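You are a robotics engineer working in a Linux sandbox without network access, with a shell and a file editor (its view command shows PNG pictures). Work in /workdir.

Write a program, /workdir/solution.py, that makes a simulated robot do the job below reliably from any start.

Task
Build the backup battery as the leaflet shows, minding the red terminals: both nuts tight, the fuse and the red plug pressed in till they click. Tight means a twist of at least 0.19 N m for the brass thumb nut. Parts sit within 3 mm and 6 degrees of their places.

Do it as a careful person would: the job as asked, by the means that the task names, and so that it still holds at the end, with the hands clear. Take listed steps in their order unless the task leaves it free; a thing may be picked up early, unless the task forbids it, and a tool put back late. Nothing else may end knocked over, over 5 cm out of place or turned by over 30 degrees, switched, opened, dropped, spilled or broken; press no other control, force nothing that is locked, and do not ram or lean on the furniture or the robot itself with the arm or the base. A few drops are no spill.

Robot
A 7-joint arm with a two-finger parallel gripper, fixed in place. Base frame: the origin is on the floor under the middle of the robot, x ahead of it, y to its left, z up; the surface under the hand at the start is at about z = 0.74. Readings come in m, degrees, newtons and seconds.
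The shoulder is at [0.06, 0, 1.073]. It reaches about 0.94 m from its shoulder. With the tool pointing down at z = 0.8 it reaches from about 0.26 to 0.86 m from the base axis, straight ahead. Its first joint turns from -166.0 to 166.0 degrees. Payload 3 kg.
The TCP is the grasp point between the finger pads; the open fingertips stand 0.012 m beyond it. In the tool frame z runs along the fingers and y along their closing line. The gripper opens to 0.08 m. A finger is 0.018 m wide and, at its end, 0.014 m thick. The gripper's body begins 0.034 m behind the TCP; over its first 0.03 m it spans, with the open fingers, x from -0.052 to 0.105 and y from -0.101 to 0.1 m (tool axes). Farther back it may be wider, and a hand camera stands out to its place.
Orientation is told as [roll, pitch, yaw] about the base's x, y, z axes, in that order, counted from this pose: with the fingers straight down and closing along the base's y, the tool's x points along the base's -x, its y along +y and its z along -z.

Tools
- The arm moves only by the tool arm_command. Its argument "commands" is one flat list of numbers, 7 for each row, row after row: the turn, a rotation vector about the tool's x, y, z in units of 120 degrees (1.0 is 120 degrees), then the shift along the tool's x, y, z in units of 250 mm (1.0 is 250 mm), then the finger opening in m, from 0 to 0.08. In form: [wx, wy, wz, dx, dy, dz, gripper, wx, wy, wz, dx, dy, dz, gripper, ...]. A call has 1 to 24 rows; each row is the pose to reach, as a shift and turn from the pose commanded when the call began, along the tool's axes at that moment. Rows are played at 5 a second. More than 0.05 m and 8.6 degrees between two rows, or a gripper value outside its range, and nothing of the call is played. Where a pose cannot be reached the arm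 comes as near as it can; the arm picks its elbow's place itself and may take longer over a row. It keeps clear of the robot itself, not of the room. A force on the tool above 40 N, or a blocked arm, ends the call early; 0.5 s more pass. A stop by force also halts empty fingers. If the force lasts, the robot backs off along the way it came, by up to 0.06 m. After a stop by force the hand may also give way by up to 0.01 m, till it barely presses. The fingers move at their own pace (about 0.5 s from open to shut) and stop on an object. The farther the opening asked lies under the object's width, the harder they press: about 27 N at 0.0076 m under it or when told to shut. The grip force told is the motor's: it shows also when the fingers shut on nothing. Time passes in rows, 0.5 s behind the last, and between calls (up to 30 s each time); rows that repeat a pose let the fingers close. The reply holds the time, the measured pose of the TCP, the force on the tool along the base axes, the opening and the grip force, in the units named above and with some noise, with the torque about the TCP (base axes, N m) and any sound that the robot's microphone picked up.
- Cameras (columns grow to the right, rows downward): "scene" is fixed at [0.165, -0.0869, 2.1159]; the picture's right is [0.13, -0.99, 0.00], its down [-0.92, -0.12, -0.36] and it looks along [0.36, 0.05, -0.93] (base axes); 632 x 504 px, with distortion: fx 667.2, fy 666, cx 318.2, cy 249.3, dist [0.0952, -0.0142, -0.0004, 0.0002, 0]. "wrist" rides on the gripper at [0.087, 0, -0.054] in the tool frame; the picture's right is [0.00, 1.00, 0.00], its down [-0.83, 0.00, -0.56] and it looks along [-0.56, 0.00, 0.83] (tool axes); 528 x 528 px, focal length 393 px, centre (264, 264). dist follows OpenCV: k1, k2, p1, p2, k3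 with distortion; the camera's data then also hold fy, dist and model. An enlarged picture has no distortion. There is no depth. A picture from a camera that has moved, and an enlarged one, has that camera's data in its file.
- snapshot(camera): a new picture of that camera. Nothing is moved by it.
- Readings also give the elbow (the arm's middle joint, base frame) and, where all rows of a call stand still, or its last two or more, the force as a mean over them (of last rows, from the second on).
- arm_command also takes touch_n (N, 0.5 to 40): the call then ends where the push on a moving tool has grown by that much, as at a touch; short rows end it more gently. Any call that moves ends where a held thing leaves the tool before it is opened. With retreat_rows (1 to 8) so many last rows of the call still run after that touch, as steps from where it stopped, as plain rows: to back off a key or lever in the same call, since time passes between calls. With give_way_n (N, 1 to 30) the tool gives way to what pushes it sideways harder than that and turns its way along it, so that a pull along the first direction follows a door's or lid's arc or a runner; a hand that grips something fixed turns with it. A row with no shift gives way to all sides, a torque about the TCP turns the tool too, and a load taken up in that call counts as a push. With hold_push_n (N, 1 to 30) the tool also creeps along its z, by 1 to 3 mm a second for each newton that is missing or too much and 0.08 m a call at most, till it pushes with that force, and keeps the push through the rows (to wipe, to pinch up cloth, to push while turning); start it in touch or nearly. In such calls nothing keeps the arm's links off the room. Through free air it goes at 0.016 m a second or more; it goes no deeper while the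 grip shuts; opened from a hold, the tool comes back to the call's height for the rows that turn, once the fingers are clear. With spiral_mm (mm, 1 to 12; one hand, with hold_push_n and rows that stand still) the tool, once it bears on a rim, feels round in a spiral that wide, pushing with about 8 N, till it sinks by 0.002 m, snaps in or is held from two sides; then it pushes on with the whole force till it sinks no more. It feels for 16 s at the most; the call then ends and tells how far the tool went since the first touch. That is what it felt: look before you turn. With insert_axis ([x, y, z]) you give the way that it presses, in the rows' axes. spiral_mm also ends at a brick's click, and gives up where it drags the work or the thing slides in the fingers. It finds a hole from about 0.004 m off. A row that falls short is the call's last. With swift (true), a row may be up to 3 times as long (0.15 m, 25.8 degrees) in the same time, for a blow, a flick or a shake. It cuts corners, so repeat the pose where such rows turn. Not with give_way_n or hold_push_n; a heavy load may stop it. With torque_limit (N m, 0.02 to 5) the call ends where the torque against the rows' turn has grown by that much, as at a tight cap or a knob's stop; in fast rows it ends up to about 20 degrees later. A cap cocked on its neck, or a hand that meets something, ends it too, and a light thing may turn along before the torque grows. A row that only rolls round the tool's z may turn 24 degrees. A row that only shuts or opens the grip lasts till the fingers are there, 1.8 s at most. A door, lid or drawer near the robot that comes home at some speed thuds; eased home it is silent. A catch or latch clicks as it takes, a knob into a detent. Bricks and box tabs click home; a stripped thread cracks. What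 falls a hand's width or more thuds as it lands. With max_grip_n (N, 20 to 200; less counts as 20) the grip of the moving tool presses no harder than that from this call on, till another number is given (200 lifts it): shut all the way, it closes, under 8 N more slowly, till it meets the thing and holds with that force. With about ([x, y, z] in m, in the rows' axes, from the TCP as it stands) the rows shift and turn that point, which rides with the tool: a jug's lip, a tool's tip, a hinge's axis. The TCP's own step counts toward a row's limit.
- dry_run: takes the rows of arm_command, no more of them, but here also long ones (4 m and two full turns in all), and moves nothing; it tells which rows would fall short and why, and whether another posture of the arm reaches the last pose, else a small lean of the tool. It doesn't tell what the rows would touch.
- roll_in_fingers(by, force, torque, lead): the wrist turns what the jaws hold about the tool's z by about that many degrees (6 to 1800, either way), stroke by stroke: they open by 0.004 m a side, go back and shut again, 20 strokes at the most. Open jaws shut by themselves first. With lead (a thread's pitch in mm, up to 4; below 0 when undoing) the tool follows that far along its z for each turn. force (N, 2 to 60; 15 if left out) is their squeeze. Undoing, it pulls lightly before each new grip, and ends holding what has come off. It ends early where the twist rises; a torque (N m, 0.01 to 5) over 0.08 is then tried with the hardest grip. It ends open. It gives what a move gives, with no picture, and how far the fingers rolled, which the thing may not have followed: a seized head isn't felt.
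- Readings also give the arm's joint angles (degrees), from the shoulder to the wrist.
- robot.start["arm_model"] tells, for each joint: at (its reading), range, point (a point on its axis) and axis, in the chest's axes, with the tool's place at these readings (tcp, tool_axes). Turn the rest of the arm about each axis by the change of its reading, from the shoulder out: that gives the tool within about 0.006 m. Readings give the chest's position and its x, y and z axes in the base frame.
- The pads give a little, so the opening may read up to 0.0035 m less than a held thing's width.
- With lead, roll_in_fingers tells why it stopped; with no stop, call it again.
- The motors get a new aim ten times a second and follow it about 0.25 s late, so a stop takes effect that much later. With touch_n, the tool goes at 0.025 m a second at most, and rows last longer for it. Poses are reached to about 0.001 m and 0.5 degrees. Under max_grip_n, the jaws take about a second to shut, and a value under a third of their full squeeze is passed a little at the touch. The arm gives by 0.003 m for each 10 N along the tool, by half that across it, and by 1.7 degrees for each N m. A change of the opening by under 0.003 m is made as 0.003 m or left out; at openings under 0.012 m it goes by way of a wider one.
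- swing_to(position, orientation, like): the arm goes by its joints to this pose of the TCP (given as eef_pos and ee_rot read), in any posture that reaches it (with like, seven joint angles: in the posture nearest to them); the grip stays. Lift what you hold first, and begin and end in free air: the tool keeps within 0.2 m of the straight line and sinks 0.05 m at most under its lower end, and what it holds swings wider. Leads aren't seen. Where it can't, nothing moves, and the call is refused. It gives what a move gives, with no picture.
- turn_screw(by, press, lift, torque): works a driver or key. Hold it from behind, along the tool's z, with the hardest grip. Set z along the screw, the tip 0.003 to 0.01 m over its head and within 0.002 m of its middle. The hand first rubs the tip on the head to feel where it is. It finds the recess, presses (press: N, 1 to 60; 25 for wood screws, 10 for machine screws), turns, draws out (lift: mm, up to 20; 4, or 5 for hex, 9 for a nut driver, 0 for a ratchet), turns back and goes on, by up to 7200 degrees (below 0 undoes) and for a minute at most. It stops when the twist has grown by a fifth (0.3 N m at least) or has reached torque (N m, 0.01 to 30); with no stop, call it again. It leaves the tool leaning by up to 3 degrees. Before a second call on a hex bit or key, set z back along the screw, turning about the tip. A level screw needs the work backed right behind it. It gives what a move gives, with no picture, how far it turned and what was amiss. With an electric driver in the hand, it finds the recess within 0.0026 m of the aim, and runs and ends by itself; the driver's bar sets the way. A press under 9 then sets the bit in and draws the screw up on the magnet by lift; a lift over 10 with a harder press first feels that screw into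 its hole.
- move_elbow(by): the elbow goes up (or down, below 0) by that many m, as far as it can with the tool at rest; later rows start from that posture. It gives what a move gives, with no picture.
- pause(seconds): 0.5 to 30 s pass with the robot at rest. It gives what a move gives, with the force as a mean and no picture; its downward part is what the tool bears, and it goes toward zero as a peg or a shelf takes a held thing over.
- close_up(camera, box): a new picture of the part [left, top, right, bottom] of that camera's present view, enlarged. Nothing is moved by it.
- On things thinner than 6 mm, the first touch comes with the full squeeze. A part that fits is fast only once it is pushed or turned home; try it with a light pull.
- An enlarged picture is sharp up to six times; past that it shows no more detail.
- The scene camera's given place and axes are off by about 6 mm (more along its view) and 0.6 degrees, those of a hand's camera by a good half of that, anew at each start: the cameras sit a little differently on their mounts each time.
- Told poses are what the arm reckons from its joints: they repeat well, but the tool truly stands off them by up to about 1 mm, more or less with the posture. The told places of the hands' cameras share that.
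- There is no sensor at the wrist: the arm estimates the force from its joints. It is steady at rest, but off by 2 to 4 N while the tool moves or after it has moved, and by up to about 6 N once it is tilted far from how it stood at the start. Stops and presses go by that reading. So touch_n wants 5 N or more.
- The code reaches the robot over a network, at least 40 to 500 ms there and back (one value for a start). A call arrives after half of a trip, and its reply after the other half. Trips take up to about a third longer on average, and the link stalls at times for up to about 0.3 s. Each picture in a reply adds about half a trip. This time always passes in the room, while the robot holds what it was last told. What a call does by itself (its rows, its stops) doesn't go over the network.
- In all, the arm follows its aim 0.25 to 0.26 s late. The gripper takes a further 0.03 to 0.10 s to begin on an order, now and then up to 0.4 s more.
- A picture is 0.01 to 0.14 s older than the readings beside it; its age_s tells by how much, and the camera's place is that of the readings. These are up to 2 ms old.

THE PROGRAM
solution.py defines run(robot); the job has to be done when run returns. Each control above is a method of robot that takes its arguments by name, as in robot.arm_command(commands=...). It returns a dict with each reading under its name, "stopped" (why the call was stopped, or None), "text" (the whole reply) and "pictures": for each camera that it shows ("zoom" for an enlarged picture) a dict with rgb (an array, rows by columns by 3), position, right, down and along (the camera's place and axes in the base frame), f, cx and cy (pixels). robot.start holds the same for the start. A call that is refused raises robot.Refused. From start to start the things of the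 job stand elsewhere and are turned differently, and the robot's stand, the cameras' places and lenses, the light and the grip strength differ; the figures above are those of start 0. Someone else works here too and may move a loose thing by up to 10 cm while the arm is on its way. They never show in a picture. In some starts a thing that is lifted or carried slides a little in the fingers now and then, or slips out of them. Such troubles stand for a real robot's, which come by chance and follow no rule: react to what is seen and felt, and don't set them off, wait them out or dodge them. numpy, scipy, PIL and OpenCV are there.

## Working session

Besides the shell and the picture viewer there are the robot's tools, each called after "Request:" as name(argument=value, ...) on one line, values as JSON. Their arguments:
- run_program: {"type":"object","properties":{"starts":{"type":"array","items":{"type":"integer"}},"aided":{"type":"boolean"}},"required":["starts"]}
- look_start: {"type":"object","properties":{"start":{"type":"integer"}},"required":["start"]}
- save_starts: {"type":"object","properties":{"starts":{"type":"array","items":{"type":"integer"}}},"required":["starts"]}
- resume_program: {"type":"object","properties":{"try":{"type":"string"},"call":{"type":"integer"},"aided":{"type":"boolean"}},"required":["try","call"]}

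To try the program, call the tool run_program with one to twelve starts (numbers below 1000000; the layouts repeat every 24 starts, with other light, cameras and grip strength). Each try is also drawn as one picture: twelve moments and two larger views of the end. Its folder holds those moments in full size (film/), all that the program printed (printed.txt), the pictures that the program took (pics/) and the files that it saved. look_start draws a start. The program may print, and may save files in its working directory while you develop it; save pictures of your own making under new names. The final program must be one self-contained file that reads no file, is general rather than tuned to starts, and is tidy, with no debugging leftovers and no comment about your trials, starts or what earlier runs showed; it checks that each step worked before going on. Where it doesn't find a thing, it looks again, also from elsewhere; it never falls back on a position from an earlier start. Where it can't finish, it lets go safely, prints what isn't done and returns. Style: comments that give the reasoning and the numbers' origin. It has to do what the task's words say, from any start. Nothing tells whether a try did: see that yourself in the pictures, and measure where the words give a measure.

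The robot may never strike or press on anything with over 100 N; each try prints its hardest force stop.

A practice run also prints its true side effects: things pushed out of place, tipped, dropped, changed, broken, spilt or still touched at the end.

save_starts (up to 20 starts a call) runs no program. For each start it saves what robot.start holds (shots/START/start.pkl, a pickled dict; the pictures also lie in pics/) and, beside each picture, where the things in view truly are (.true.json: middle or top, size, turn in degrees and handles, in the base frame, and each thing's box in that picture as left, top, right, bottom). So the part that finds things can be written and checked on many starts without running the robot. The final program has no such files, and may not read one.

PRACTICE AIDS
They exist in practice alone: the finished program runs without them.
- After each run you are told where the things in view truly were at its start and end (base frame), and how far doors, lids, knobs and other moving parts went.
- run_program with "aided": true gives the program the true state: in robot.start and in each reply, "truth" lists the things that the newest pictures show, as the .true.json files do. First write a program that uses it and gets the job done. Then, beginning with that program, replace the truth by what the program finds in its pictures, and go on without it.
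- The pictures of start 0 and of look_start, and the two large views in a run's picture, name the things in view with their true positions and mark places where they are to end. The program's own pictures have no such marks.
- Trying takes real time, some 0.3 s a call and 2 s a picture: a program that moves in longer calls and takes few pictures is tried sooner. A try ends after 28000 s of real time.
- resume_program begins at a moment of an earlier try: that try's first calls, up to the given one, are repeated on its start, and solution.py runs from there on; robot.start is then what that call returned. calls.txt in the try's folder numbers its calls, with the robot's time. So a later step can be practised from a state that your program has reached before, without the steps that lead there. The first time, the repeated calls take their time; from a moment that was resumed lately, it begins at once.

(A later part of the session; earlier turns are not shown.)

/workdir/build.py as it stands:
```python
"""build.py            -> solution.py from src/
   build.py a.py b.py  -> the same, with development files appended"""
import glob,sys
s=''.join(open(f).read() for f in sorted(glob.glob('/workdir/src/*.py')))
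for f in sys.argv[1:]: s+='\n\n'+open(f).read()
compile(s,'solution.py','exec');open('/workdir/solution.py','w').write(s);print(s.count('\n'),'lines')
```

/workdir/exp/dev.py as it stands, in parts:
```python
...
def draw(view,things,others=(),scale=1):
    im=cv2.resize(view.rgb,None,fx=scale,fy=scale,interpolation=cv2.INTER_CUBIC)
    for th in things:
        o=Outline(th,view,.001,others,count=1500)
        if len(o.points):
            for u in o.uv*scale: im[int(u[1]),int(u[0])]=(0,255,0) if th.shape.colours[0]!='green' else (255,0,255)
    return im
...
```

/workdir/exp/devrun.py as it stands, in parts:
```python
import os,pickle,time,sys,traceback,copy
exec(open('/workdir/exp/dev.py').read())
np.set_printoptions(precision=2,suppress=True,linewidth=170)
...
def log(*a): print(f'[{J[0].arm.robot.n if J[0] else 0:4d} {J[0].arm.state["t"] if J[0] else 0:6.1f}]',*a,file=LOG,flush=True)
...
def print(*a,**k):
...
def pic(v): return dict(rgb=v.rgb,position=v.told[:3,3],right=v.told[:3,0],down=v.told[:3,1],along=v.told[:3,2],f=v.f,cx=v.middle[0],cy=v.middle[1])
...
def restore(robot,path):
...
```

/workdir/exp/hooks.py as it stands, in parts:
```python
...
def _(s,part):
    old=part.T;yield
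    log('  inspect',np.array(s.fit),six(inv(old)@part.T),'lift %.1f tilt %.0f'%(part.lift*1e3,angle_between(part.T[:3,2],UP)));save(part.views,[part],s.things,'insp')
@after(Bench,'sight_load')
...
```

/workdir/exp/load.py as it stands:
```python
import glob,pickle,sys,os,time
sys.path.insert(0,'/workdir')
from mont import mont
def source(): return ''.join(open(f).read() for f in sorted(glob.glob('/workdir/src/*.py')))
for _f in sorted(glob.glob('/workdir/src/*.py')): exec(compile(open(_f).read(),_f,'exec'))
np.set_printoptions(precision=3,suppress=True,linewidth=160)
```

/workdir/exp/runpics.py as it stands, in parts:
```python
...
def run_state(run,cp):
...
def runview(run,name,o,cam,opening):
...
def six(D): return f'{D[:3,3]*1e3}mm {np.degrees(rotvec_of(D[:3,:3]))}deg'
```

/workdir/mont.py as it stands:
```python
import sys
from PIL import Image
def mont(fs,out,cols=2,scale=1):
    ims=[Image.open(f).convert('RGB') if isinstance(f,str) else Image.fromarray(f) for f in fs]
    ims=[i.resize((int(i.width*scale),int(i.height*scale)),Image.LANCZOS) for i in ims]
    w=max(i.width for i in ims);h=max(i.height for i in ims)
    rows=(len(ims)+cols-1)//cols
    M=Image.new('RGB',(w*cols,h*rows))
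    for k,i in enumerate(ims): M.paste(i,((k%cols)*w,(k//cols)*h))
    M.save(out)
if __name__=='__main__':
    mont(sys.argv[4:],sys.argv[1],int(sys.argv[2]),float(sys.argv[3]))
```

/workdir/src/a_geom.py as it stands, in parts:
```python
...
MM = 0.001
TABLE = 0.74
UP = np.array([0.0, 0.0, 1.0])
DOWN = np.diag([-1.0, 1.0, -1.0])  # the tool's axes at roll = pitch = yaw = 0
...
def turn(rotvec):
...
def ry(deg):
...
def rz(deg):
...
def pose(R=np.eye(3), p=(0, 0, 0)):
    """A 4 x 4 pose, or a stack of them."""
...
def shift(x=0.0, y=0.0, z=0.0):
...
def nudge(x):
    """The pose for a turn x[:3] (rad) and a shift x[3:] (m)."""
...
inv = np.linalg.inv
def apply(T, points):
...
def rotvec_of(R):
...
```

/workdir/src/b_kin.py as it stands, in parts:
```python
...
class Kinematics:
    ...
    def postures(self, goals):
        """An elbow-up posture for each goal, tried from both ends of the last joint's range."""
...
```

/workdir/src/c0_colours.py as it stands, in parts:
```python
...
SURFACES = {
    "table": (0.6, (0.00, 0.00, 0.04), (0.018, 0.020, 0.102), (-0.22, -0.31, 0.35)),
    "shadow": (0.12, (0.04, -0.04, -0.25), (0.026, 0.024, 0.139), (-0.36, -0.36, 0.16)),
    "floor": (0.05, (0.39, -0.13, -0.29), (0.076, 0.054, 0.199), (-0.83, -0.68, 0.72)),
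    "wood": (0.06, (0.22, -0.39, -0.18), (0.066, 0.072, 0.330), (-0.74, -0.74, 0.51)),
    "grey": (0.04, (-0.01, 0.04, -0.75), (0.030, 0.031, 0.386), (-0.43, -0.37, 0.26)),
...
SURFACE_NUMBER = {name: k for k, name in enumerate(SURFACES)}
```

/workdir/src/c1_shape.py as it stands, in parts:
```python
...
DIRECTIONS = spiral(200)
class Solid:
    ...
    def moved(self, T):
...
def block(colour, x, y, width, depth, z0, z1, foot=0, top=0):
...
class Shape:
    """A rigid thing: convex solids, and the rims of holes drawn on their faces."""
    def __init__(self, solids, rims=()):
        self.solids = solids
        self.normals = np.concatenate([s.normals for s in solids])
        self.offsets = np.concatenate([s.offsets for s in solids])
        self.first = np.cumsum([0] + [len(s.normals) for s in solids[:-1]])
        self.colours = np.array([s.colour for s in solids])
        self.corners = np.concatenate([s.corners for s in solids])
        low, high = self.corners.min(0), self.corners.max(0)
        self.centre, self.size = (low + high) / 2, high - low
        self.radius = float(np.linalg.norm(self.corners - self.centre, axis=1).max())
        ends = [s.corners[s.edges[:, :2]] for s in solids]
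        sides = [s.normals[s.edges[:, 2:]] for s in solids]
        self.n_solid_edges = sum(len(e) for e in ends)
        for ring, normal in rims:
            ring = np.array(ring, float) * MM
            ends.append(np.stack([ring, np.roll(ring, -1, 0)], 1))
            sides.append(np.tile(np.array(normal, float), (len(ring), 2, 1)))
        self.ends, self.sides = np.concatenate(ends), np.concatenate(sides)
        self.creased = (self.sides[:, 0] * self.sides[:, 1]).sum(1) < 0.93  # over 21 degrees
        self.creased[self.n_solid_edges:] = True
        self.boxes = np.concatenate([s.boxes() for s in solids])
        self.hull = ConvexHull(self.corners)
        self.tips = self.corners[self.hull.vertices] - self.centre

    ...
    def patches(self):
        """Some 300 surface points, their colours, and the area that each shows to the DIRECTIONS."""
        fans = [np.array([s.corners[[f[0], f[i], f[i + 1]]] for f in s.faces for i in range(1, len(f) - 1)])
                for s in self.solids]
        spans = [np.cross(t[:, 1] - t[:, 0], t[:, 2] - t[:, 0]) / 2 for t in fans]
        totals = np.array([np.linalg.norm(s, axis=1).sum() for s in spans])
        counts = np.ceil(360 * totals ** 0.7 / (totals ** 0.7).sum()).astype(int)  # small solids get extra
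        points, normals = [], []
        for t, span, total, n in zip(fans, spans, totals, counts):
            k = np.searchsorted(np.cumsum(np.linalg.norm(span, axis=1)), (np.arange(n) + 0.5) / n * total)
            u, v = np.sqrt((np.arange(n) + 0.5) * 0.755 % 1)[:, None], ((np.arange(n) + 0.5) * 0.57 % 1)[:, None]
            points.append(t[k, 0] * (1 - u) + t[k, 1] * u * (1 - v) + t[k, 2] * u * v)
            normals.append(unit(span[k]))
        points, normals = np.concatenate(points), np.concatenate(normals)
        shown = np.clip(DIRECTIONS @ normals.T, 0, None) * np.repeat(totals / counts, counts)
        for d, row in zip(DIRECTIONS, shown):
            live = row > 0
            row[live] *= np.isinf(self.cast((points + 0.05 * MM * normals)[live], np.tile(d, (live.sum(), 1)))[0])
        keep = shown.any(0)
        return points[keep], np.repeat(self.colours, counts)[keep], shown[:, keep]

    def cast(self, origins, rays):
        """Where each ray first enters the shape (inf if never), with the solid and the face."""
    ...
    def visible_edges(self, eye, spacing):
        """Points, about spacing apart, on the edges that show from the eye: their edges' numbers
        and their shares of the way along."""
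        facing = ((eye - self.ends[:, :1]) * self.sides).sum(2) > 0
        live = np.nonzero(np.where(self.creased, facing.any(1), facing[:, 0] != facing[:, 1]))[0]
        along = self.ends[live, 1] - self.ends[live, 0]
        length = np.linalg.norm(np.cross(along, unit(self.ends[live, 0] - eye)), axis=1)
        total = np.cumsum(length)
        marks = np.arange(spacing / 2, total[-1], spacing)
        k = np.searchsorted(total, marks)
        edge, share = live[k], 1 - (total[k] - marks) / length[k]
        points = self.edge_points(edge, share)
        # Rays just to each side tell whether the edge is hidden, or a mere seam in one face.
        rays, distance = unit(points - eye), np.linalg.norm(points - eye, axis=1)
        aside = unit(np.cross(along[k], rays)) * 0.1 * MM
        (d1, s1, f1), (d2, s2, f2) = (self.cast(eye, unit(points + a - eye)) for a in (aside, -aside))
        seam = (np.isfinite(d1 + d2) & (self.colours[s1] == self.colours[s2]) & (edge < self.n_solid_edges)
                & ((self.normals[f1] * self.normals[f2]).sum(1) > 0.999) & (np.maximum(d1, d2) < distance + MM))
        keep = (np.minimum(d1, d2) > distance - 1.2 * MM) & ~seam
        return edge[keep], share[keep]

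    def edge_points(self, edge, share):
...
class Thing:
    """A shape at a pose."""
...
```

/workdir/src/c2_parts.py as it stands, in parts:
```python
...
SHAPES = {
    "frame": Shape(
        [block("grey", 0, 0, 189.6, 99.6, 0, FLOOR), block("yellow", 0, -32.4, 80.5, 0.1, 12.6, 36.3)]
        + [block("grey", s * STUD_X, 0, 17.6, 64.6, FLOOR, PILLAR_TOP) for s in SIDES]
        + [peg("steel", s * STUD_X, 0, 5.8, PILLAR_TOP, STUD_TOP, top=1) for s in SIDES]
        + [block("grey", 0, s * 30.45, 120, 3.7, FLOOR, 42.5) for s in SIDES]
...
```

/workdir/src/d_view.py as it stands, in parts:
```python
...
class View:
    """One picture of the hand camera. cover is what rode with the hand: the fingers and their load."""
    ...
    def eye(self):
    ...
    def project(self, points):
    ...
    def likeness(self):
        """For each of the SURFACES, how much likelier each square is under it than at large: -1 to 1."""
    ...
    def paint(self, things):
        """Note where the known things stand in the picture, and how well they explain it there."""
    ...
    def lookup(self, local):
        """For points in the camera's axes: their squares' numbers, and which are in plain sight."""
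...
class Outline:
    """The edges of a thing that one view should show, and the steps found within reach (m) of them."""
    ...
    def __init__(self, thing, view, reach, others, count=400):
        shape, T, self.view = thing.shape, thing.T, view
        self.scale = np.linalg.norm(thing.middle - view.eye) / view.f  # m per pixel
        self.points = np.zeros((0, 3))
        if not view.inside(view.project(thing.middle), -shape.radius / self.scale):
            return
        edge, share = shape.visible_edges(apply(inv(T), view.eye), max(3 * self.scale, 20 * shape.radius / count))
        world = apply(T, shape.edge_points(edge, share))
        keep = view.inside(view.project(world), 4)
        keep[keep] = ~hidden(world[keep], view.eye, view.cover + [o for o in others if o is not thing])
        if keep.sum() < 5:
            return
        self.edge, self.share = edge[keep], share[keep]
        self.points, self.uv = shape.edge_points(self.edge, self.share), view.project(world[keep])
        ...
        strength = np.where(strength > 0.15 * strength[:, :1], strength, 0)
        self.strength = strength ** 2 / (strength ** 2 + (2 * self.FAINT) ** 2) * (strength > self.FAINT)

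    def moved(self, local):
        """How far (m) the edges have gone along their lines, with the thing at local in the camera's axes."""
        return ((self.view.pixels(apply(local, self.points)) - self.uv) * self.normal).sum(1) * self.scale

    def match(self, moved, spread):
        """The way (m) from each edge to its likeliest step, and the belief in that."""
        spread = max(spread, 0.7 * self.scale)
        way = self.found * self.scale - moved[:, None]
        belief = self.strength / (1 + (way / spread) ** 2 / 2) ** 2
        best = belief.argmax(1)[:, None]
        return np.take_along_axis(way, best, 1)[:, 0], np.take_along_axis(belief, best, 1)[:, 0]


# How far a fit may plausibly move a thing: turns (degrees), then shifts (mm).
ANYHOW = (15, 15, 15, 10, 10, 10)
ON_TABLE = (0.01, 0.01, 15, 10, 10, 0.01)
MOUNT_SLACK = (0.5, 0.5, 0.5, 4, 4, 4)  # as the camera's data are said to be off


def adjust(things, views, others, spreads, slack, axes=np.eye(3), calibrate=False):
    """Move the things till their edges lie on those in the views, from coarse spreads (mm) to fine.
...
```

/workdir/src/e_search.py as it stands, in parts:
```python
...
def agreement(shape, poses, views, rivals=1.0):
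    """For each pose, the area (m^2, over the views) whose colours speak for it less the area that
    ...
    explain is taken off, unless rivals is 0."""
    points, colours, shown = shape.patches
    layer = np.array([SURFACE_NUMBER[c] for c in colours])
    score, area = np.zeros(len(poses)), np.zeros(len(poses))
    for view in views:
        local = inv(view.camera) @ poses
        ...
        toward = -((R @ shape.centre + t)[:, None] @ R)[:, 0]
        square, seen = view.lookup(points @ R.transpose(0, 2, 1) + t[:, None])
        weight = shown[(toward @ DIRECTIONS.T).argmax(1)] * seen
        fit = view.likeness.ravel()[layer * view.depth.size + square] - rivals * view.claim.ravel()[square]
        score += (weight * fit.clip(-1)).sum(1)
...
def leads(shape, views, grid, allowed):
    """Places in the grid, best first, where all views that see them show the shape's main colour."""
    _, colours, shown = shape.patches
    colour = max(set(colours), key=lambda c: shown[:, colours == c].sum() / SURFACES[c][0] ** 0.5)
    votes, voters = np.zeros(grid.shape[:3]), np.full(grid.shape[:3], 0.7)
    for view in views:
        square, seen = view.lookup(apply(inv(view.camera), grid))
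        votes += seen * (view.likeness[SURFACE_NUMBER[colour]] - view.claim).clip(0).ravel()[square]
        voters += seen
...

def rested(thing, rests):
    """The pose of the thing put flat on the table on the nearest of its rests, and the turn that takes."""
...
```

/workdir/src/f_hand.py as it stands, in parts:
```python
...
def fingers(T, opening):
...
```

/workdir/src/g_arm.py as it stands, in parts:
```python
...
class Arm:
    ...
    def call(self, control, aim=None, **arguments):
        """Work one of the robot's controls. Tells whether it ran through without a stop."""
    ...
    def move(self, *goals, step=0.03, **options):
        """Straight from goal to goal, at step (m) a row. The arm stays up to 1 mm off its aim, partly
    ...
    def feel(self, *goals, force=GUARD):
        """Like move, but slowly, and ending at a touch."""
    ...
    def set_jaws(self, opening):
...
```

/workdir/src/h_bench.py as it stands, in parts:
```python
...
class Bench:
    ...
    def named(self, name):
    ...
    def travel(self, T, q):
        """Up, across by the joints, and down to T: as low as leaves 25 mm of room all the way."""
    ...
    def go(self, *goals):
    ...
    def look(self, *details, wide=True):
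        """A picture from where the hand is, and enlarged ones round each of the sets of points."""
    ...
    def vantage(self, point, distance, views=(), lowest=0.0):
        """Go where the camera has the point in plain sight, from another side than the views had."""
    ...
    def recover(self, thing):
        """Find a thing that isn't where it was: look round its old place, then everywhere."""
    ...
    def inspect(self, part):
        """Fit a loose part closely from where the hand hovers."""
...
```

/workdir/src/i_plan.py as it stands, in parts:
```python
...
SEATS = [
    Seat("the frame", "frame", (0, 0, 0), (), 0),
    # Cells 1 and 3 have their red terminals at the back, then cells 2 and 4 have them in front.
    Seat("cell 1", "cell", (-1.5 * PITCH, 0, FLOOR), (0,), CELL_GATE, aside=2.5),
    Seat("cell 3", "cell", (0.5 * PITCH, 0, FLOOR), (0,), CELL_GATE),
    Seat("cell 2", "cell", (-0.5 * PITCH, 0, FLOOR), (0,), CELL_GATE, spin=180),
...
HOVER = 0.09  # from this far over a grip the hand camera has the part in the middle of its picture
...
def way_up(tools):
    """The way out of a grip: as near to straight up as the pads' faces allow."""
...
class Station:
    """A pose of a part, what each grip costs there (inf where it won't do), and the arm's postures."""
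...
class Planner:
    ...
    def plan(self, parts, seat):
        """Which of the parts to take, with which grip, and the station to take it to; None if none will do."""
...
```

View /workdir/tmp/m.jpg

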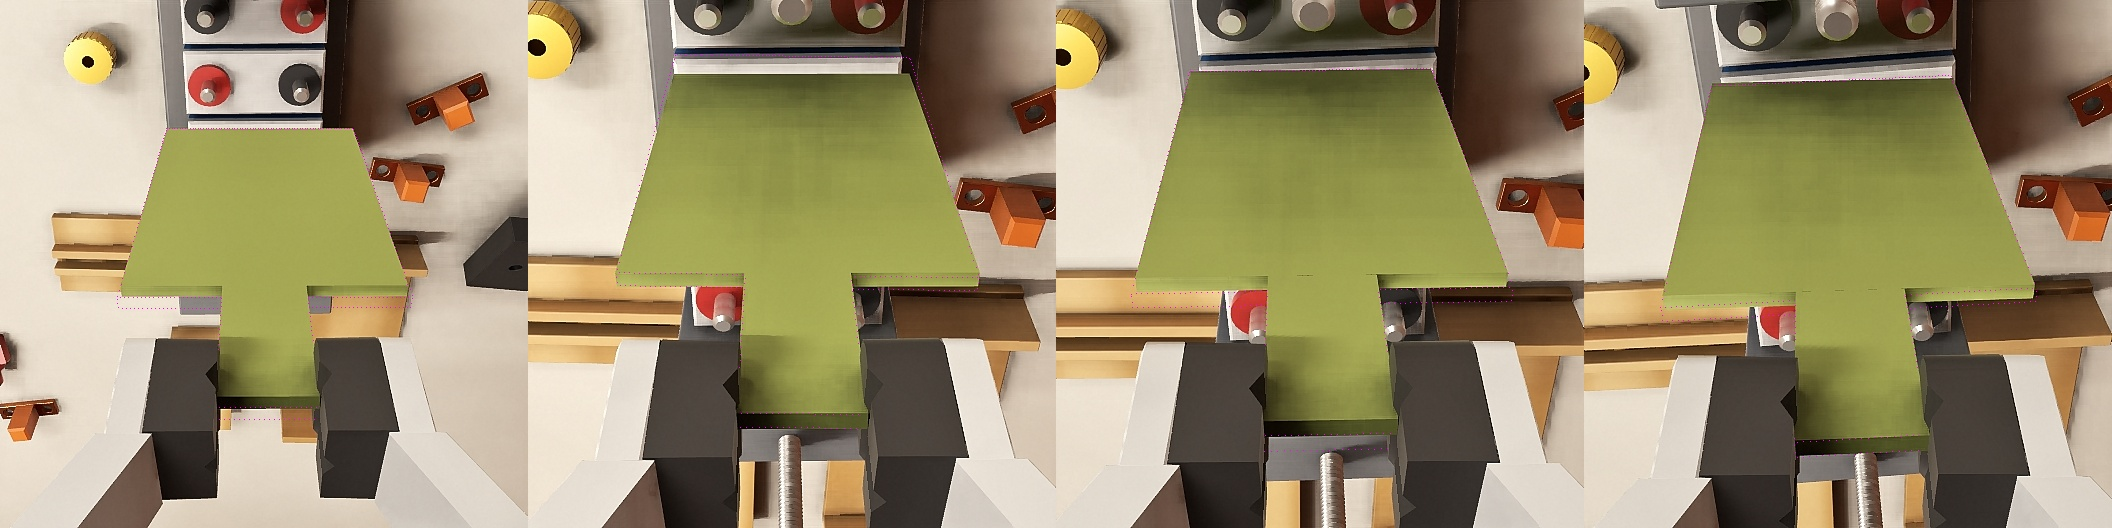

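```bash
cd /workdir && cp -r src src_v1 && python3 - <<'EOF'
import re
p='src/d_view.py';s=open(p).read()
s=s.replace('''        self.strength = strength ** 2 / (strength ** 2 + (2 * self.FAINT) ** 2) * (strength > self.FAINT)
''','''        self.strength = strength ** 2 / (strength ** 2 + (2 * self.FAINT) ** 2) * (strength > self.FAINT)
        self.strength *= self.colouring(thing)

    def colouring(self, thing):
        """How well the colours beside each step suit its edge, 0.1 to 1: where the thing lies they
        should be its own, and beyond its outline they should be others."""
        view, shape = self.view, thing.shape
        expected, beside = [], []
        for aside in (-2.5, 2.5):
            rays = view.rays(self.uv + aside * self.normal) @ thing.T[:3, :3]
            depth, solid, _ = shape.cast(apply(inv(thing.T), view.eye), rays)
            expected.append(np.where(np.isfinite(depth), shape.layers[solid], -1)[:, None])
            at = self.uv[:, None] + (self.found[..., None] + aside) * self.normal[:, None]
            beside.append(np.clip(at // view.CELL, 0, view.size // view.CELL - 1).astype(int).T[::-1])
        fits = []
        for own, other, (v, u) in zip(expected, expected[::-1], beside):
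            fits.append(np.where(own >= 0, np.clip(0.8 + 0.6 * view.likeness[own, v.T, u.T], 0.3, 1),
                                 np.clip(1.2 - 0.85 * view.likeness[other, v.T, u.T], 0.35, 1)))
        return np.where(self.edge[:, None] < shape.n_solid_edges, fits[0] * fits[1], np.maximum(*fits))
''')
open(p,'w').write(s)
p='src/c1_shape.py';s=open(p).read()
s=s.replace("self.colours = np.array([s.colour for s in solids])","self.layers = np.array([SURFACE_NUMBER[s.colour] for s in solids])")
s=s.replace("np.repeat(self.colours, counts)","np.repeat(self.layers, counts)").replace("self.colours[s1] == self.colours[s2]","self.layers[s1] == self.layers[s2]")
s=s.replace("Some 300 surface points, their colours,","Some 300 surface points, their surfaces' numbers,")
open(p,'w').write(s)
p='src/e_search.py';s=open(p).read()
s=s.replace('''    points, colours, shown = shape.patches
    layer = np.array([SURFACE_NUMBER[c] for c in colours])
''','''    points, layer, shown = shape.patches
''')
s=s.replace('''        square, seen = view.lookup(points @ R.transpose(0, 2, 1) + t[:, None])
        weight = shown[(toward @ DIRECTIONS.T).argmax(1)] * seen
''','''        placed = points @ R.transpose(0, 2, 1) + t[:, None]
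        square, seen = view.lookup(placed)
        nearness = placed[..., 2].mean() / placed[..., 2].clip(0.02)  # what is nearer covers more pixels
        weight = shown[(toward @ DIRECTIONS.T).argmax(1)] * seen * nearness ** 2
''')
s=s.replace('''    _, colours, shown = shape.patches
    colour = max(set(colours), key=lambda c: shown[:, colours == c].sum() / SURFACES[c][0] ** 0.5)
''','''    _, layers, shown = shape.patches
    layer = (np.bincount(layers, shown.sum(0), len(SURFACES)) / np.sqrt([s[0] for s in SURFACES.values()])).argmax()
''').replace("view.likeness[SURFACE_NUMBER[colour]] - view.claim","view.likeness[layer] - view.claim")
s=s.replace('''def rested(thing, rests):''','''def search_held(load, views, tool, rng):
    """Poses of a part between the pads that the colours agree with, best first. It may have slid
    along them and swivelled round the closing line."""
    chains, brood, scale = 6, 40, (0.25, 5 * MM, 7 * MM)

    def poses(x):
        slid = pose(turn(x[:, :1] * (0, 1, 0)), x[:, 1:2] * (1, 0, 0) + x[:, 2:] * UP)
        return tool @ shift(z=6 * MM) @ slid @ shift(z=-6 * MM) @ inv(tool) @ load.T

    x = rng.normal(size=(1500, 3)) * scale * (1.6, 1, 1) + (0, 0, 4 * MM)
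    x = x[np.argsort(-agreement(load.shape, poses(x), views, rivals=0)[0])[:chains]]
    for size in np.geomspace(0.5, 0.05, 8):
        change = rng.normal(size=(chains * brood, 3)) * scale * size
        change[::brood] = 0
        x = np.repeat(x, brood, 0) + change
        score = agreement(load.shape, poses(x), views, rivals=0)[0].reshape(chains, brood)
        x = x[score.argmax(1) + brood * np.arange(chains)]
    return poses(x[np.argsort(-score.max(1))])


def rested(thing, rests):''')
open(p,'w').write(s)
p='exp/dev.py';s=open(p).read()
s=s.replace("th.shape.colours[0]!='green'","th.name!='divider'")
s=s.replace("for u in o.uv*scale: im[int(u[1]),int(u[0])]=","for u in o.uv*scale: im[int(u[1]):int(u[1])+scale,int(u[0]):int(u[0])+scale]=")
open(p,'w').write(s)
EOF
cat > tmp/t.py <<'EOF'
exec(open('/workdir/exp/load.py').read());exec(open('/workdir/exp/dev.py').read());exec(open('/workdir/exp/runpics.py').read())
c,o,things,cam=run_state('011_start0',4)
R=ry(6)@DOWN;p=np.array([0,0,90])-R[:,2]*2.8;G=pose(R,p*MM)
ims=[];rng=np.random.default_rng(0)
for names in (('218_wrist','219_zoom'),('221_wrist','222_zoom'),('228_wrist','229_zoom'),('257_wrist','258_zoom')):
    vs=[runview('011_start0',n,o,cam,.0152) for n in names]
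    T=vs[0][1];views=[v for v,_ in vs]
    for v in views: v.paint([])
    d=Thing('divider',SHAPES['divider'],T@inv(G));best=None
    t=time.time();cands=search_held(d,views,T,rng);print(time.time()-t)
    for P in [d.T]+list(cands[:3]):
        e=d.at(P)
        f=adjust([e],views,[],(3,1.5,.8,.5),(3,10,5,4,2,4),T[:3,:3])[0]
        print('   ',six(inv(d.T)@P),'->','%.2f'%f,six(inv(d.T)@e.T))
        if best is None or f>best[0]: best=f,e
    ims.append(draw(views[1],[best[1]],[],2))
cv2.imwrite('tmp/m.jpg',np.vstack([np.hstack(ims[:2]),np.hstack(ims[2:])])[...,::-1])
EOF
python3 tmp/t.py
```

```text
0.16724348068237305
    [ 0. -0.  0.]mm [-0.  0. -0.]deg -> 0.43 [ 0.543  0.526 -7.091]mm [0.176 0.485 0.053]deg
    [ 6.912  0.    -5.801]mm [-0.    -9.454 -0.   ]deg -> 0.63 [  3.093   0.552 -12.407]mm [ 0.211 -2.604  0.015]deg
    [ 3.395  0.    -3.99 ]mm [-0.   -8.47  0.  ]deg -> 0.53 [  2.65    0.374 -11.626]mm [ 0.042 -2.305  0.531]deg
    [ 4.825 -0.    -4.693]mm [-0.    -8.707  0.   ]deg -> 0.60 [  3.05    0.524 -12.307]mm [ 0.162 -2.597  0.006]deg
0.11712026596069336
    [-0.  0. -0.]mm [-0. -0.  0.]deg -> 0.50 [-1.277  0.374 -3.451]mm [-0.036  2.672 -0.138]deg
    [ 6.386  0.    -5.062]mm [-0.    -9.439 -0.   ]deg -> 0.63 [  2.611   0.695 -11.435]mm [ 0.279 -1.99  -0.098]deg
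    [ 6.442  0.    -4.858]mm [-0.    -9.414 -0.   ]deg -> 0.63 [  2.609   0.71  -11.424]mm [ 0.289 -1.996 -0.127]deg
    [ 6.464  0.    -4.862]mm [ 0.    -9.402  0.   ]deg -> 0.63 [  2.609   0.694 -11.432]mm [ 0.278 -1.991 -0.095]deg
0.11906766891479492
    [0. 0. 0.]mm [-0. -0. -0.]deg -> 0.52 [-1.307 -1.238 -3.855]mm [-1.085  2.499 -0.207]deg
    [ 4.415  0.    -3.493]mm [-0.    -8.999 -0.   ]deg -> 0.64 [  2.127  -1.145 -10.991]mm [-0.818 -1.73  -0.445]deg
    [ 5.507 -0.    -3.712]mm [-0.   -9.44 -0.  ]deg -> 0.64 [  2.119  -1.098 -10.974]mm [-0.766 -1.739 -0.477]deg
    [ 4.62  -0.    -3.675]mm [ 0.    -9.306 -0.   ]deg -> 0.64 [  2.12   -1.105 -10.976]mm [-0.77  -1.739 -0.475]deg
0.11949968338012695
    [0. 0. 0.]mm [ 0.  0. -0.]deg -> 0.50 [-2.706 -2.9   -3.763]mm [-2.033  3.144  0.11 ]deg
    [ 3.736  0.    -2.012]mm [ 0.    -9.299 -0.   ]deg -> 0.62 [  0.419  -3.311 -10.339]mm [-2.115 -0.827  0.11 ]deg
    [ 3.126  0.    -2.21 ]mm [ 0.    -8.768 -0.   ]deg -> 0.62 [  0.42   -3.311 -10.339]mm [-2.114 -0.827  0.114]deg
    [ 3.369 -0.    -2.168]mm [ 0.    -9.036 -0.   ]deg -> 0.63 [  0.437  -3.304 -10.355]mm [-2.113 -0.81   0.08 ]deg
```

View /workdir/tmp/m.jpg

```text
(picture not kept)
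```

```bash
cd /workdir && cat > tmp/t.py <<'EOF'
exec(open('/workdir/exp/load.py').read());exec(open('/workdir/exp/dev.py').read());exec(open('/workdir/exp/runpics.py').read())
from scipy.optimize import least_squares
c,o,things,cam=run_state('011_start0',4)
R=ry(6)@DOWN;p=np.array([0,0,90])-R[:,2]*2.8;G=pose(R,p*MM)
for names in (('218_wrist','219_zoom'),('221_wrist','222_zoom')):
  vs=[runview('011_start0',n,o,cam,.0152) for n in names]
  T=vs[0][1];views=[v for v,_ in vs]
  for v in views: v.paint([])
  for H in (66,68,70,72,74,76):
   row=[]
   for tab in (24,25,26,27):
    sh=Shape([block("green", 0, 0, 2.6, 55, 75-H, 75), block("green", 0, 0, 2.6, 16, 75, 75+tab)])
    d=Thing('divider',sh,T@inv(G));best=None
    for x in ((3,-12.3,-2.6),(5,-11,-5),(1,-12,0)):
        e=d.at(d.T@pose(ry(x[2]),(x[0]*MM,0,x[1]*MM)))
        f=adjust([e],views,[],(3,1.5,.8,.5,.3),(3,10,5,6,2,6),T[:3,:3])[0]
        if best is None or f>best[0]: best=f,e
    D=inv(d.T)@best[1].T
    row.append('%.2f z%.1f x%.1f s%.1f'%(best[0],(apply(D,(0,0,.09))[2]-.09)*1e3,apply(D,(0,0,.09))[0]*1e3,np.degrees(rotvec_of(D[:3,:3]))[1]))
   print(H,' | '.join(row))
EOF
python3 tmp/t.py; python3 - <<'EOF'
import json,glob
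for f in sorted(glob.glob('/workdir/shots/0/pics/*scene*.true.json')):
    d=json.load(open(f))
    for t in (d if isinstance(d,list) else d.get('things',d)):
        if 'divider' in str(t): print(t)
EOF
```

```text
66 0.52 z-14.4 x1.6 s1.4 | 0.53 z-13.5 x0.9 s1.2 | 0.58 z-14.8 x1.9 s1.4 | 0.52 z-14.8 x1.9 s1.5
68 0.57 z-14.1 x1.0 s0.4 | 0.57 z-13.9 x0.9 s0.4 | 0.66 z-14.2 x1.1 s0.4 | 0.57 z-14.3 x1.2 s0.4
70 0.64 z-13.8 x0.6 s-0.5 | 0.62 z-13.7 x0.6 s-0.5 | 0.71 z-13.5 x0.4 s-0.5 | 0.59 z-14.1 x0.8 s-0.5
72 0.69 z-13.3 x-0.1 s-1.4 | 0.67 z-13.3 x-0.0 s-1.4 | 0.69 z-13.0 x-0.2 s-1.3 | 0.66 z-13.7 x0.1 s-1.5
74 0.66 z-12.8 x-0.7 s-2.2 | 0.59 z-11.8 x-0.2 s-1.6 | 0.64 z-12.6 x-0.8 s-2.2 | 0.70 z-13.3 x-0.5 s-2.2
76 0.62 z-12.3 x-1.4 s-3.0 | 0.61 z-12.5 x-1.2 s-3.0 | 0.55 z-11.7 x-1.4 s-2.8 | 0.71 z-12.8 x-1.0 s-3.0
66 0.55 z-13.7 x1.0 s1.2 | 0.57 z-13.3 x0.8 s1.2 | 0.57 z-14.6 x1.7 s1.3 | 0.54 z-14.0 x1.3 s1.3
68 0.48 z-12.3 x1.2 s1.1 | 0.58 z-13.5 x0.7 s0.3 | 0.66 z-14.0 x1.0 s0.4 | 0.58 z-13.9 x0.9 s0.4
70 0.49 z-12.1 x1.1 s0.4 | 0.59 z-13.5 x0.4 s-0.5 | 0.73 z-13.4 x0.3 s-0.6 | 0.64 z-13.7 x0.5 s-0.5
72 0.56 z-11.6 x0.6 s-0.4 | 0.68 z-13.2 x-0.1 s-1.4 | 0.71 z-13.0 x-0.1 s-1.3 | 0.66 z-13.6 x0.1 s-1.4
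74 0.61 z-11.0 x0.0 s-1.2 | 0.60 z-11.7 x-0.2 s-1.6 | 0.66 z-12.5 x-0.7 s-2.1 | 0.69 z-13.2 x-0.5 s-2.3
76 0.60 z-10.5 x-0.5 s-2.0 | 0.59 z-11.2 x-0.8 s-2.3 | 0.57 z-11.7 x-1.3 s-2.8 | 0.71 z-12.8 x-0.9 s-2.9
{'name': 'green cell divider', 'centre': [0.669, 0.164, 0.796], 'size': [0.003, 0.055, 0.1], 'yaw': -85.0, 'tilt': 1, 'foot_top_z': [0.746, 0.846], 'box': [235, 229, 243, 264]}
{'name': 'green cell divider', 'centre': [0.673, 0.121, 0.796], 'size': [0.003, 0.055, 0.1], 'yaw': -85.0, 'tilt': 1, 'foot_top_z': [0.746, 0.846], 'box': [257, 230, 261, 264]}
{'name': 'green cell divider', 'centre': [0.676, 0.084, 0.796], 'size': [0.003, 0.055, 0.1], 'yaw': -85.0, 'tilt': 1, 'foot_top_z': [0.746, 0.846], 'box': [273, 230, 280, 267]}
```

```bash
cd /workdir
cat > tmp/x.py <<'EOF'
def run(robot):
    job=restore(robot,'/workdir/runs/011_start0/cp_4.pkl');arm,bench=job.arm,job.bench
    data=[]
    def snap(tag,pts):
        vs=bench.look(pts);data.append((tag,arm.T,arm.opening,[pic(v) for v in vs]));log(tag,arm.T[:3,3],arm.opening,arm.state['wrist_force'])
        cv2.imwrite(f's_{len(data):02d}_{tag}.png',vs[-1].rgb[...,::-1])
    try:
        seat=SEATS[5]
        part,grip,station=job.planner.plan([p for p in bench.named('divider')],seat)
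        G,width=grip.poses[0],grip.widths[0]
        tool,st=part.T@G,Station(bench,part,part.T,grip)
        arm.set_jaws(.05)
        bench.travel(pose(p=way_up(tool)*HOVER)@tool,st.postures[0])
        bench.inspect(part);tool=part.T@G
        arm.set_jaws(.03);bench.go(shift(z=.04)@tool);arm.feel(shift(z=.006)@tool);arm.feel(tool)
        C=lambda: part.at(arm.T@inv(G)).corners
        snap('open',C());arm.set_jaws(0);snap('shut',C())
        for h in (3,8,15,20,30,50,90):
            arm.feel(shift(z=h*MM)@tool);snap(f'up{h}',C())
        bench.things.remove(part);bench.held,bench.in_hand=part,inv(G)
        spot=np.array([.47,.0,TABLE]);P=pose(rz(0),spot+UP*.15)
        q,ok=arm.kin.postures(np.array([P@G,P@pose(rz(180))@G]));k=int(np.argmin(np.abs(q-arm.q).max(1)+1000*~ok));P=P@pose(rz(180*k))
        bench.travel(P@G,q[k]);snap('moved',C())
        bench.go(shift(z=-.12)@P@G);arm.feel(shift(z=-.152)@P@G);snap('down',C())
        T=arm.T;foot=pose(p=spot);lean=foot@pose(turn(np.radians(25)*T[:3,1]))@inv(foot)
        arm.move(shift(z=.002)@lean@T);arm.set_jaws(.05);arm.call('pause',seconds=1);arm.move(shift(z=.12)@arm.T)
        bench.held=None;bench.things.append(part);part.T=P@shift(z=-.15);bench.recover(part);log(part.T)
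        vs=[]
        for k in range(7):
            bench.vantage(part.middle,.17,vs);vs+=bench.look();snap('flat',part.corners)
        data.append(part.T)
    except Exception: log(traceback.format_exc())
    pickle.dump(data,open('data.pkl','wb'))
EOF
python3 build.py exp/devrun.py exp/hooks.py tmp/x.py
```

```text
1736 lines
```

Request:
resume_program(try="011_start0", call=170)

```text
start 0: the program ran to its end; ended at 330 s after 100 calls; force stops 0; side effects: none; picture: runs/012_start0/film.png
truly, at the start (base frame, m): battery frame middle [0.643, -0.114, 0.821], turned -88.0 degrees; blue battery cell middle [0.621, 0.326, 0.79], turned -75.0 degrees; blue battery cell middle [0.581, 0.108, 0.79], turned 83.0 degrees; blue battery cell middle [0.762, 0.168, 0.79], turned -168.0 degrees; blue battery cell middle [0.578, 0.268, 0.79], turned 90.0 degrees; green cell divider middle [0.669, 0.164, 0.796], turned -85.0 degrees; orange cell link middle [0.48, -0.413, 0.753], turned -170.0 degrees; green cell divider middle [0.673, 0.121, 0.796], turned -85.0 degrees; orange cell link middle [0.74, -0.192, 0.753], turned -6.0 degrees; green cell divider middle [0.676, 0.084, 0.796], turned -85.0 degrees; orange cell link middle [0.756, -0.143, 0.753], turned -152.0 degrees; black battery lid middle [0.878, -0.243, 0.764], turned -4.0 degrees; brass thumb nut middle [0.59, 0.016, 0.748], turned -86.0 degrees; brass thumb nut middle [0.556, -0.122, 0.748], turned -64.0 degrees; yellow fuse middle [0.641, 0.019, 0.744], turned -65.0 degrees; red isolator plug middle [0.461, -0.355, 0.749], turned 105.0 degrees
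truly, at the end (base frame, m): battery frame middle [0.643, -0.114, 0.821], turned -88.0 degrees; blue battery cell middle [0.642, -0.099, 0.799], turned 92.0 degrees; blue battery cell middle [0.645, -0.16, 0.799], turned 92.0 degrees; blue battery cell middle [0.644, -0.129, 0.799], turned -88.0 degrees; green cell divider middle [0.669, 0.164, 0.796], turned -85.0 degrees; orange cell link middle [0.48, -0.413, 0.753], turned -170.0 degrees; green cell divider middle [0.673, 0.121, 0.796], turned -85.0 degrees; orange cell link middle [0.74, -0.192, 0.753], turned -6.0 degrees; green cell divider middle [0.515, 0.0, 0.741], turned -180.0 degrees; orange cell link middle [0.756, -0.143, 0.753], turned -152.0 degrees; black battery lid middle [0.878, -0.243, 0.764], turned -4.0 degrees; brass thumb nut middle [0.59, 0.016, 0.748], turned -86.0 degrees; brass thumb nut middle [0.556, -0.122, 0.748], turned -64.0 degrees; red isolator plug middle [0.461, -0.355, 0.749], turned 105.0 degrees; divider rack middle [0.673, 0.122, 0.755], turned -85.0 degrees; link board middle [0.58, -0.26, 0.747], turned -90.0 degrees
```

```bash
cd /workdir && cat runs/012_start0/log.txt | cut -c1-200; python3 mont.py tmp/m.jpg 6 0.65 runs/012_start0/s_*.png
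```

```text
[ 171  235.9] plan the left divider cost 1.2 at [0.68 0.08 0.8 ] w 16.0 tcp [ 0.29  0.   92.78] lean 6>6 seat 0.9s
[ 177  243.3]   inspect [0.88 0.62] [-1.48  0.09 -1.14]mm [-0.07  2.66  0.05]deg lift 4.8 tilt 3
[ 183  250.5] open [0.68 0.09 0.84] 0.0299 [0.3, 1.0, 1.1]
[ 186  252.4] shut [0.68 0.09 0.84] 0.0161 [0.3, 1.1, 1.0]
[ 189  253.8] up3 [0.68 0.09 0.84] 0.0161 [-1.2, 1.0, -1.5]
[ 192  255.2] up8 [0.68 0.09 0.85] 0.0161 [1.0, 2.0, -1.5]
[ 195  256.6] up15 [0.68 0.09 0.85] 0.0154 [0.3, 1.3, -2.8]
[ 198  257.9] up20 [0.68 0.09 0.86] 0.0154 [0.4, 1.5, -1.7]
[ 201  259.5] up30 [0.68 0.09 0.87] 0.0154 [0.4, 0.1, -2.5]
[ 204  261.4] up50 [0.68 0.09 0.89] 0.0154 [-0.3, 1.9, -1.8]
[ 207  264.2] up90 [0.68 0.09 0.93] 0.0154 [1.0, 2.3, -1.2]
[ 212  269.8] moved [0.47 0.   0.98] 0.0154 [1.5, 1.5, -0.3]
[ 214  271.8]    ! arm_command stopped in row 4: the force on the tool changed by as much as was asked; the commanded pose now lies on the row's line, as far along as the tool got F [0.8, 0.6, -0.4] g
[ 216  273.8] down [ 0.47 -0.    0.84] 0.0154 [0.8, 0.6, -0.4]
[ 229  290.1] [[-0.    0.    1.    0.46]
 [ 0.   -1.    0.   -0.  ]
 [ 1.    0.    0.    0.74]
 [ 0.    0.    0.    1.  ]]
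[ 234  294.1] flat [0.51 0.01 0.84] 0.0504 [1.4, 1.9, 0.0]
[ 240  300.7] flat [ 0.51 -0.    0.84] 0.0504 [0.9, 2.4, -0.8]
[ 246  307.5] flat [0.5  0.02 0.84] 0.0504 [0.4, 1.8, -0.1]
[ 252  313.8] flat [0.52 0.   0.84] 0.0504 [0.1, 0.1, 0.9]
[ 258  318.7] flat [0.49 0.   0.84] 0.0504 [-0.1, 1.9, -0.8]
[ 264  323.5] flat [0.47 0.   0.83] 0.0504 [0.3, 2.1, -0.3]
[ 270  328.8] flat [ 0.52 -0.01  0.84] 0.0504 [2.0, 0.6, 0.1]
```

View /workdir/tmp/m.jpg

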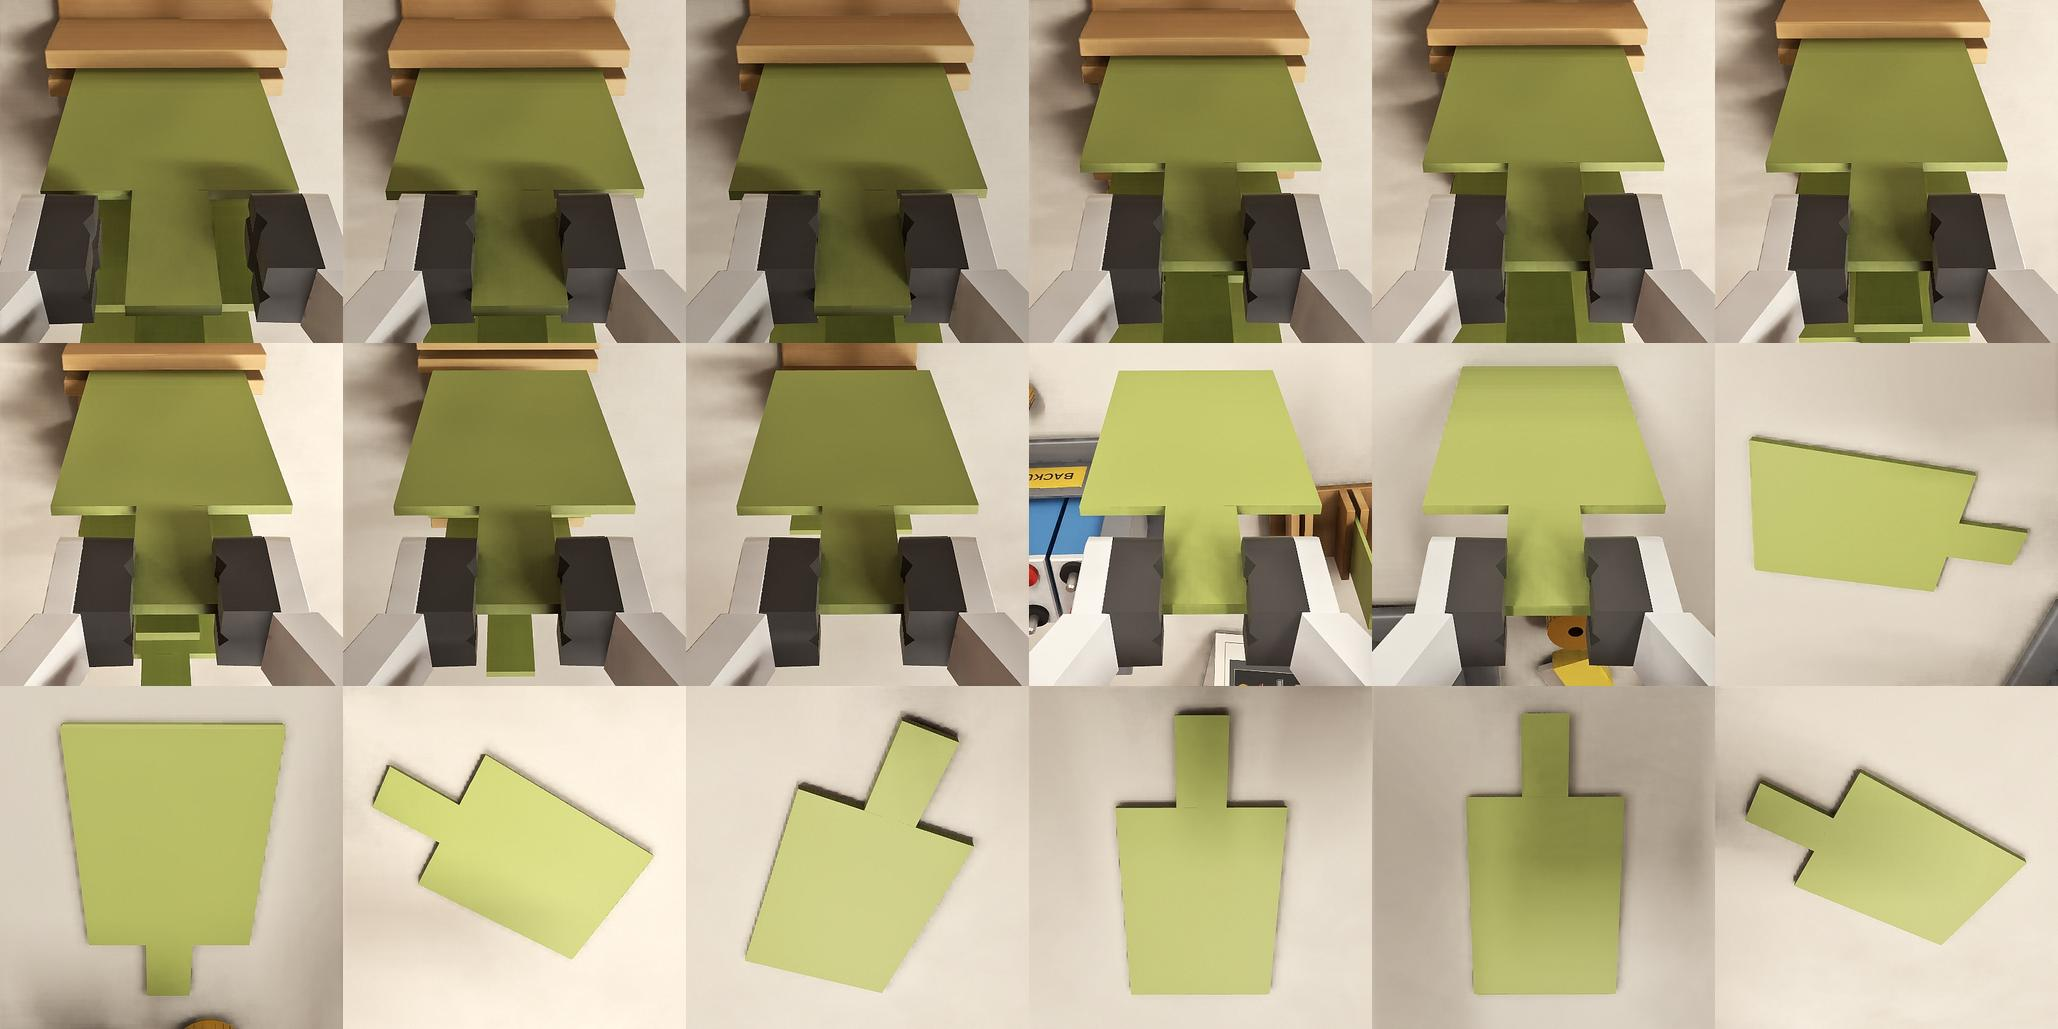

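```bash
cd /workdir && cat > tmp/t.py <<'EOF'
exec(open('/workdir/exp/load.py').read());exec(open('/workdir/exp/dev.py').read());exec(open('/workdir/exp/runpics.py').read())
c,o,things,cam=run_state('011_start0',4)
data=pickle.load(open('runs/012_start0/data.pkl','rb'));T0=data.pop()
views=[View(d[3][-1],o,fingers(d[1],d[2])) for d in data if d[0]=='flat']
P=dict(t=2.6,w=55,H=74,L=100,tw=16)
def mk(P): return Shape([block("green",0,0,P['t'],P['w'],0,P['H']),block("green",0,0,P['t'],P['tw'],P['H'],P['L'])])
d=Thing('divider',mk(P),T0)
for sp in (1,.6,.4,.3,.3):
    d.shape=mk(P);f=adjust([d],views,[],(sp,),ANYHOW)
    A=[];b=[]
    for v in views:
        ol=Outline(d,v,3*sp*MM,[]);way,bel=ol.match(np.zeros(len(ol.points)),sp*MM)
        cols=[]
        for k in P:
            sh=mk({**P,k:P[k]+.01});cols.append(((v.project(apply(d.T,sh.edge_points(ol.edge,ol.share)))-ol.uv)*ol.normal).sum(1)*ol.scale/.01)
        for e in np.eye(6)*1e-5: cols.append(ol.moved(inv(v.camera)@d.T@nudge(e))/1e-5)
        A.append(np.array(cols).T*np.sqrt(bel)[:,None]);b.append(way*np.sqrt(bel))
    x=np.linalg.lstsq(np.vstack(A),np.concatenate(b),rcond=None)[0]
    for k,dx in zip(P,x): P[k]+=dx
    d.T=d.T@nudge(x[5:]);print(f,{k:round(float(v),2) for k,v in P.items()},d.lift)
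rng=np.random.default_rng(0)
R=ry(6)@DOWN;p=np.array([0,0,90])-R[:,2]*2.8;G=pose(R,p*MM)
P=dict(t=2.6,w=55,H=74,L=100,tw=16)
for tag,T,g,pics in data[:11]:
    vs=[View(p,o,fingers(T,g)) for p in pics]
    for v in vs: v.paint([t for t in things if t.name=='rack'])
    d=Thing('divider',mk(P),T@inv(G));res=[]
    for Q in [d.T]+list(search_held(d,vs,T,rng)[:2]):
        e=d.at(Q);f=adjust([e],vs,[t for t in things if t.name=='rack'],(3,1.5,.8,.5),(3,10,5,6,2,6),T[:3,:3])[0];res.append((f,e.T))
    f,Q=max(res,key=lambda r:r[0]);print(tag,'%.2f'%f,six(inv(d.T)@Q),'lift %.1f'%(d.at(Q).lift*1e3))
EOF
python3 tmp/t.py
```

```text
[0.8104869540343219] {'t': 2.55, 'w': 55.14, 'H': 73.52, 'L': 99.89, 'tw': 16.14} -0.0006033092230878223
[0.7879323681843771] {'t': 2.47, 'w': 55.16, 'H': 73.39, 'L': 99.88, 'tw': 16.16} -0.0005409823915228928
[0.7292646222760786] {'t': 2.44, 'w': 55.19, 'H': 73.37, 'L': 99.86, 'tw': 16.17} -0.0004909557904642092
[0.6654312900454636] {'t': 2.43, 'w': 55.21, 'H': 73.35, 'L': 99.84, 'tw': 16.19} -0.00044717575123476294
[0.662474820088991] {'t': 2.42, 'w': 55.22, 'H': 73.34, 'L': 99.83, 'tw': 16.19} -0.0004264884936635571
open 0.60 [-0.951 -0.438 25.612]mm [-0.13   2.031 -0.037]deg lift 29.9
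shut 0.63 [ 0.204 -0.317  1.158]mm [-0.35  -0.139 -0.3  ]deg lift 5.5
up3 0.65 [ 0.558 -0.254  1.244]mm [-0.463 -0.54   0.588]deg lift 8.7
up8 0.62 [ 0.107 -0.173 16.203]mm [-0.637 -0.55  -0.486]deg lift 28.4
up15 0.63 [ 0.199 -0.444 -7.254]mm [-0.193 -0.158 -0.057]deg lift 12.6
up20 0.64 [-0.046 -0.653  5.016]mm [-0.591  0.467 -0.355]deg lift 30.2
up30 0.60 [-1.339 -0.304 -1.312]mm [-0.342  1.648 -0.09 ]deg lift 32.8
up50 0.69 [ 1.364 -0.007 -5.877]mm [-0.181 -1.667 -0.06 ]deg lift 49.0
up90 0.75 [ 1.586 -0.121 -6.551]mm [-0.203 -1.769 -0.076]deg lift 88.8
moved 0.74 [ 0.799  0.244 -6.133]mm [-0.098 -1.808  0.008]deg lift 142.8
down 0.74 [-1.165  0.125 -6.005]mm [ 0.065 -0.742 -0.043]deg lift 0.3
```

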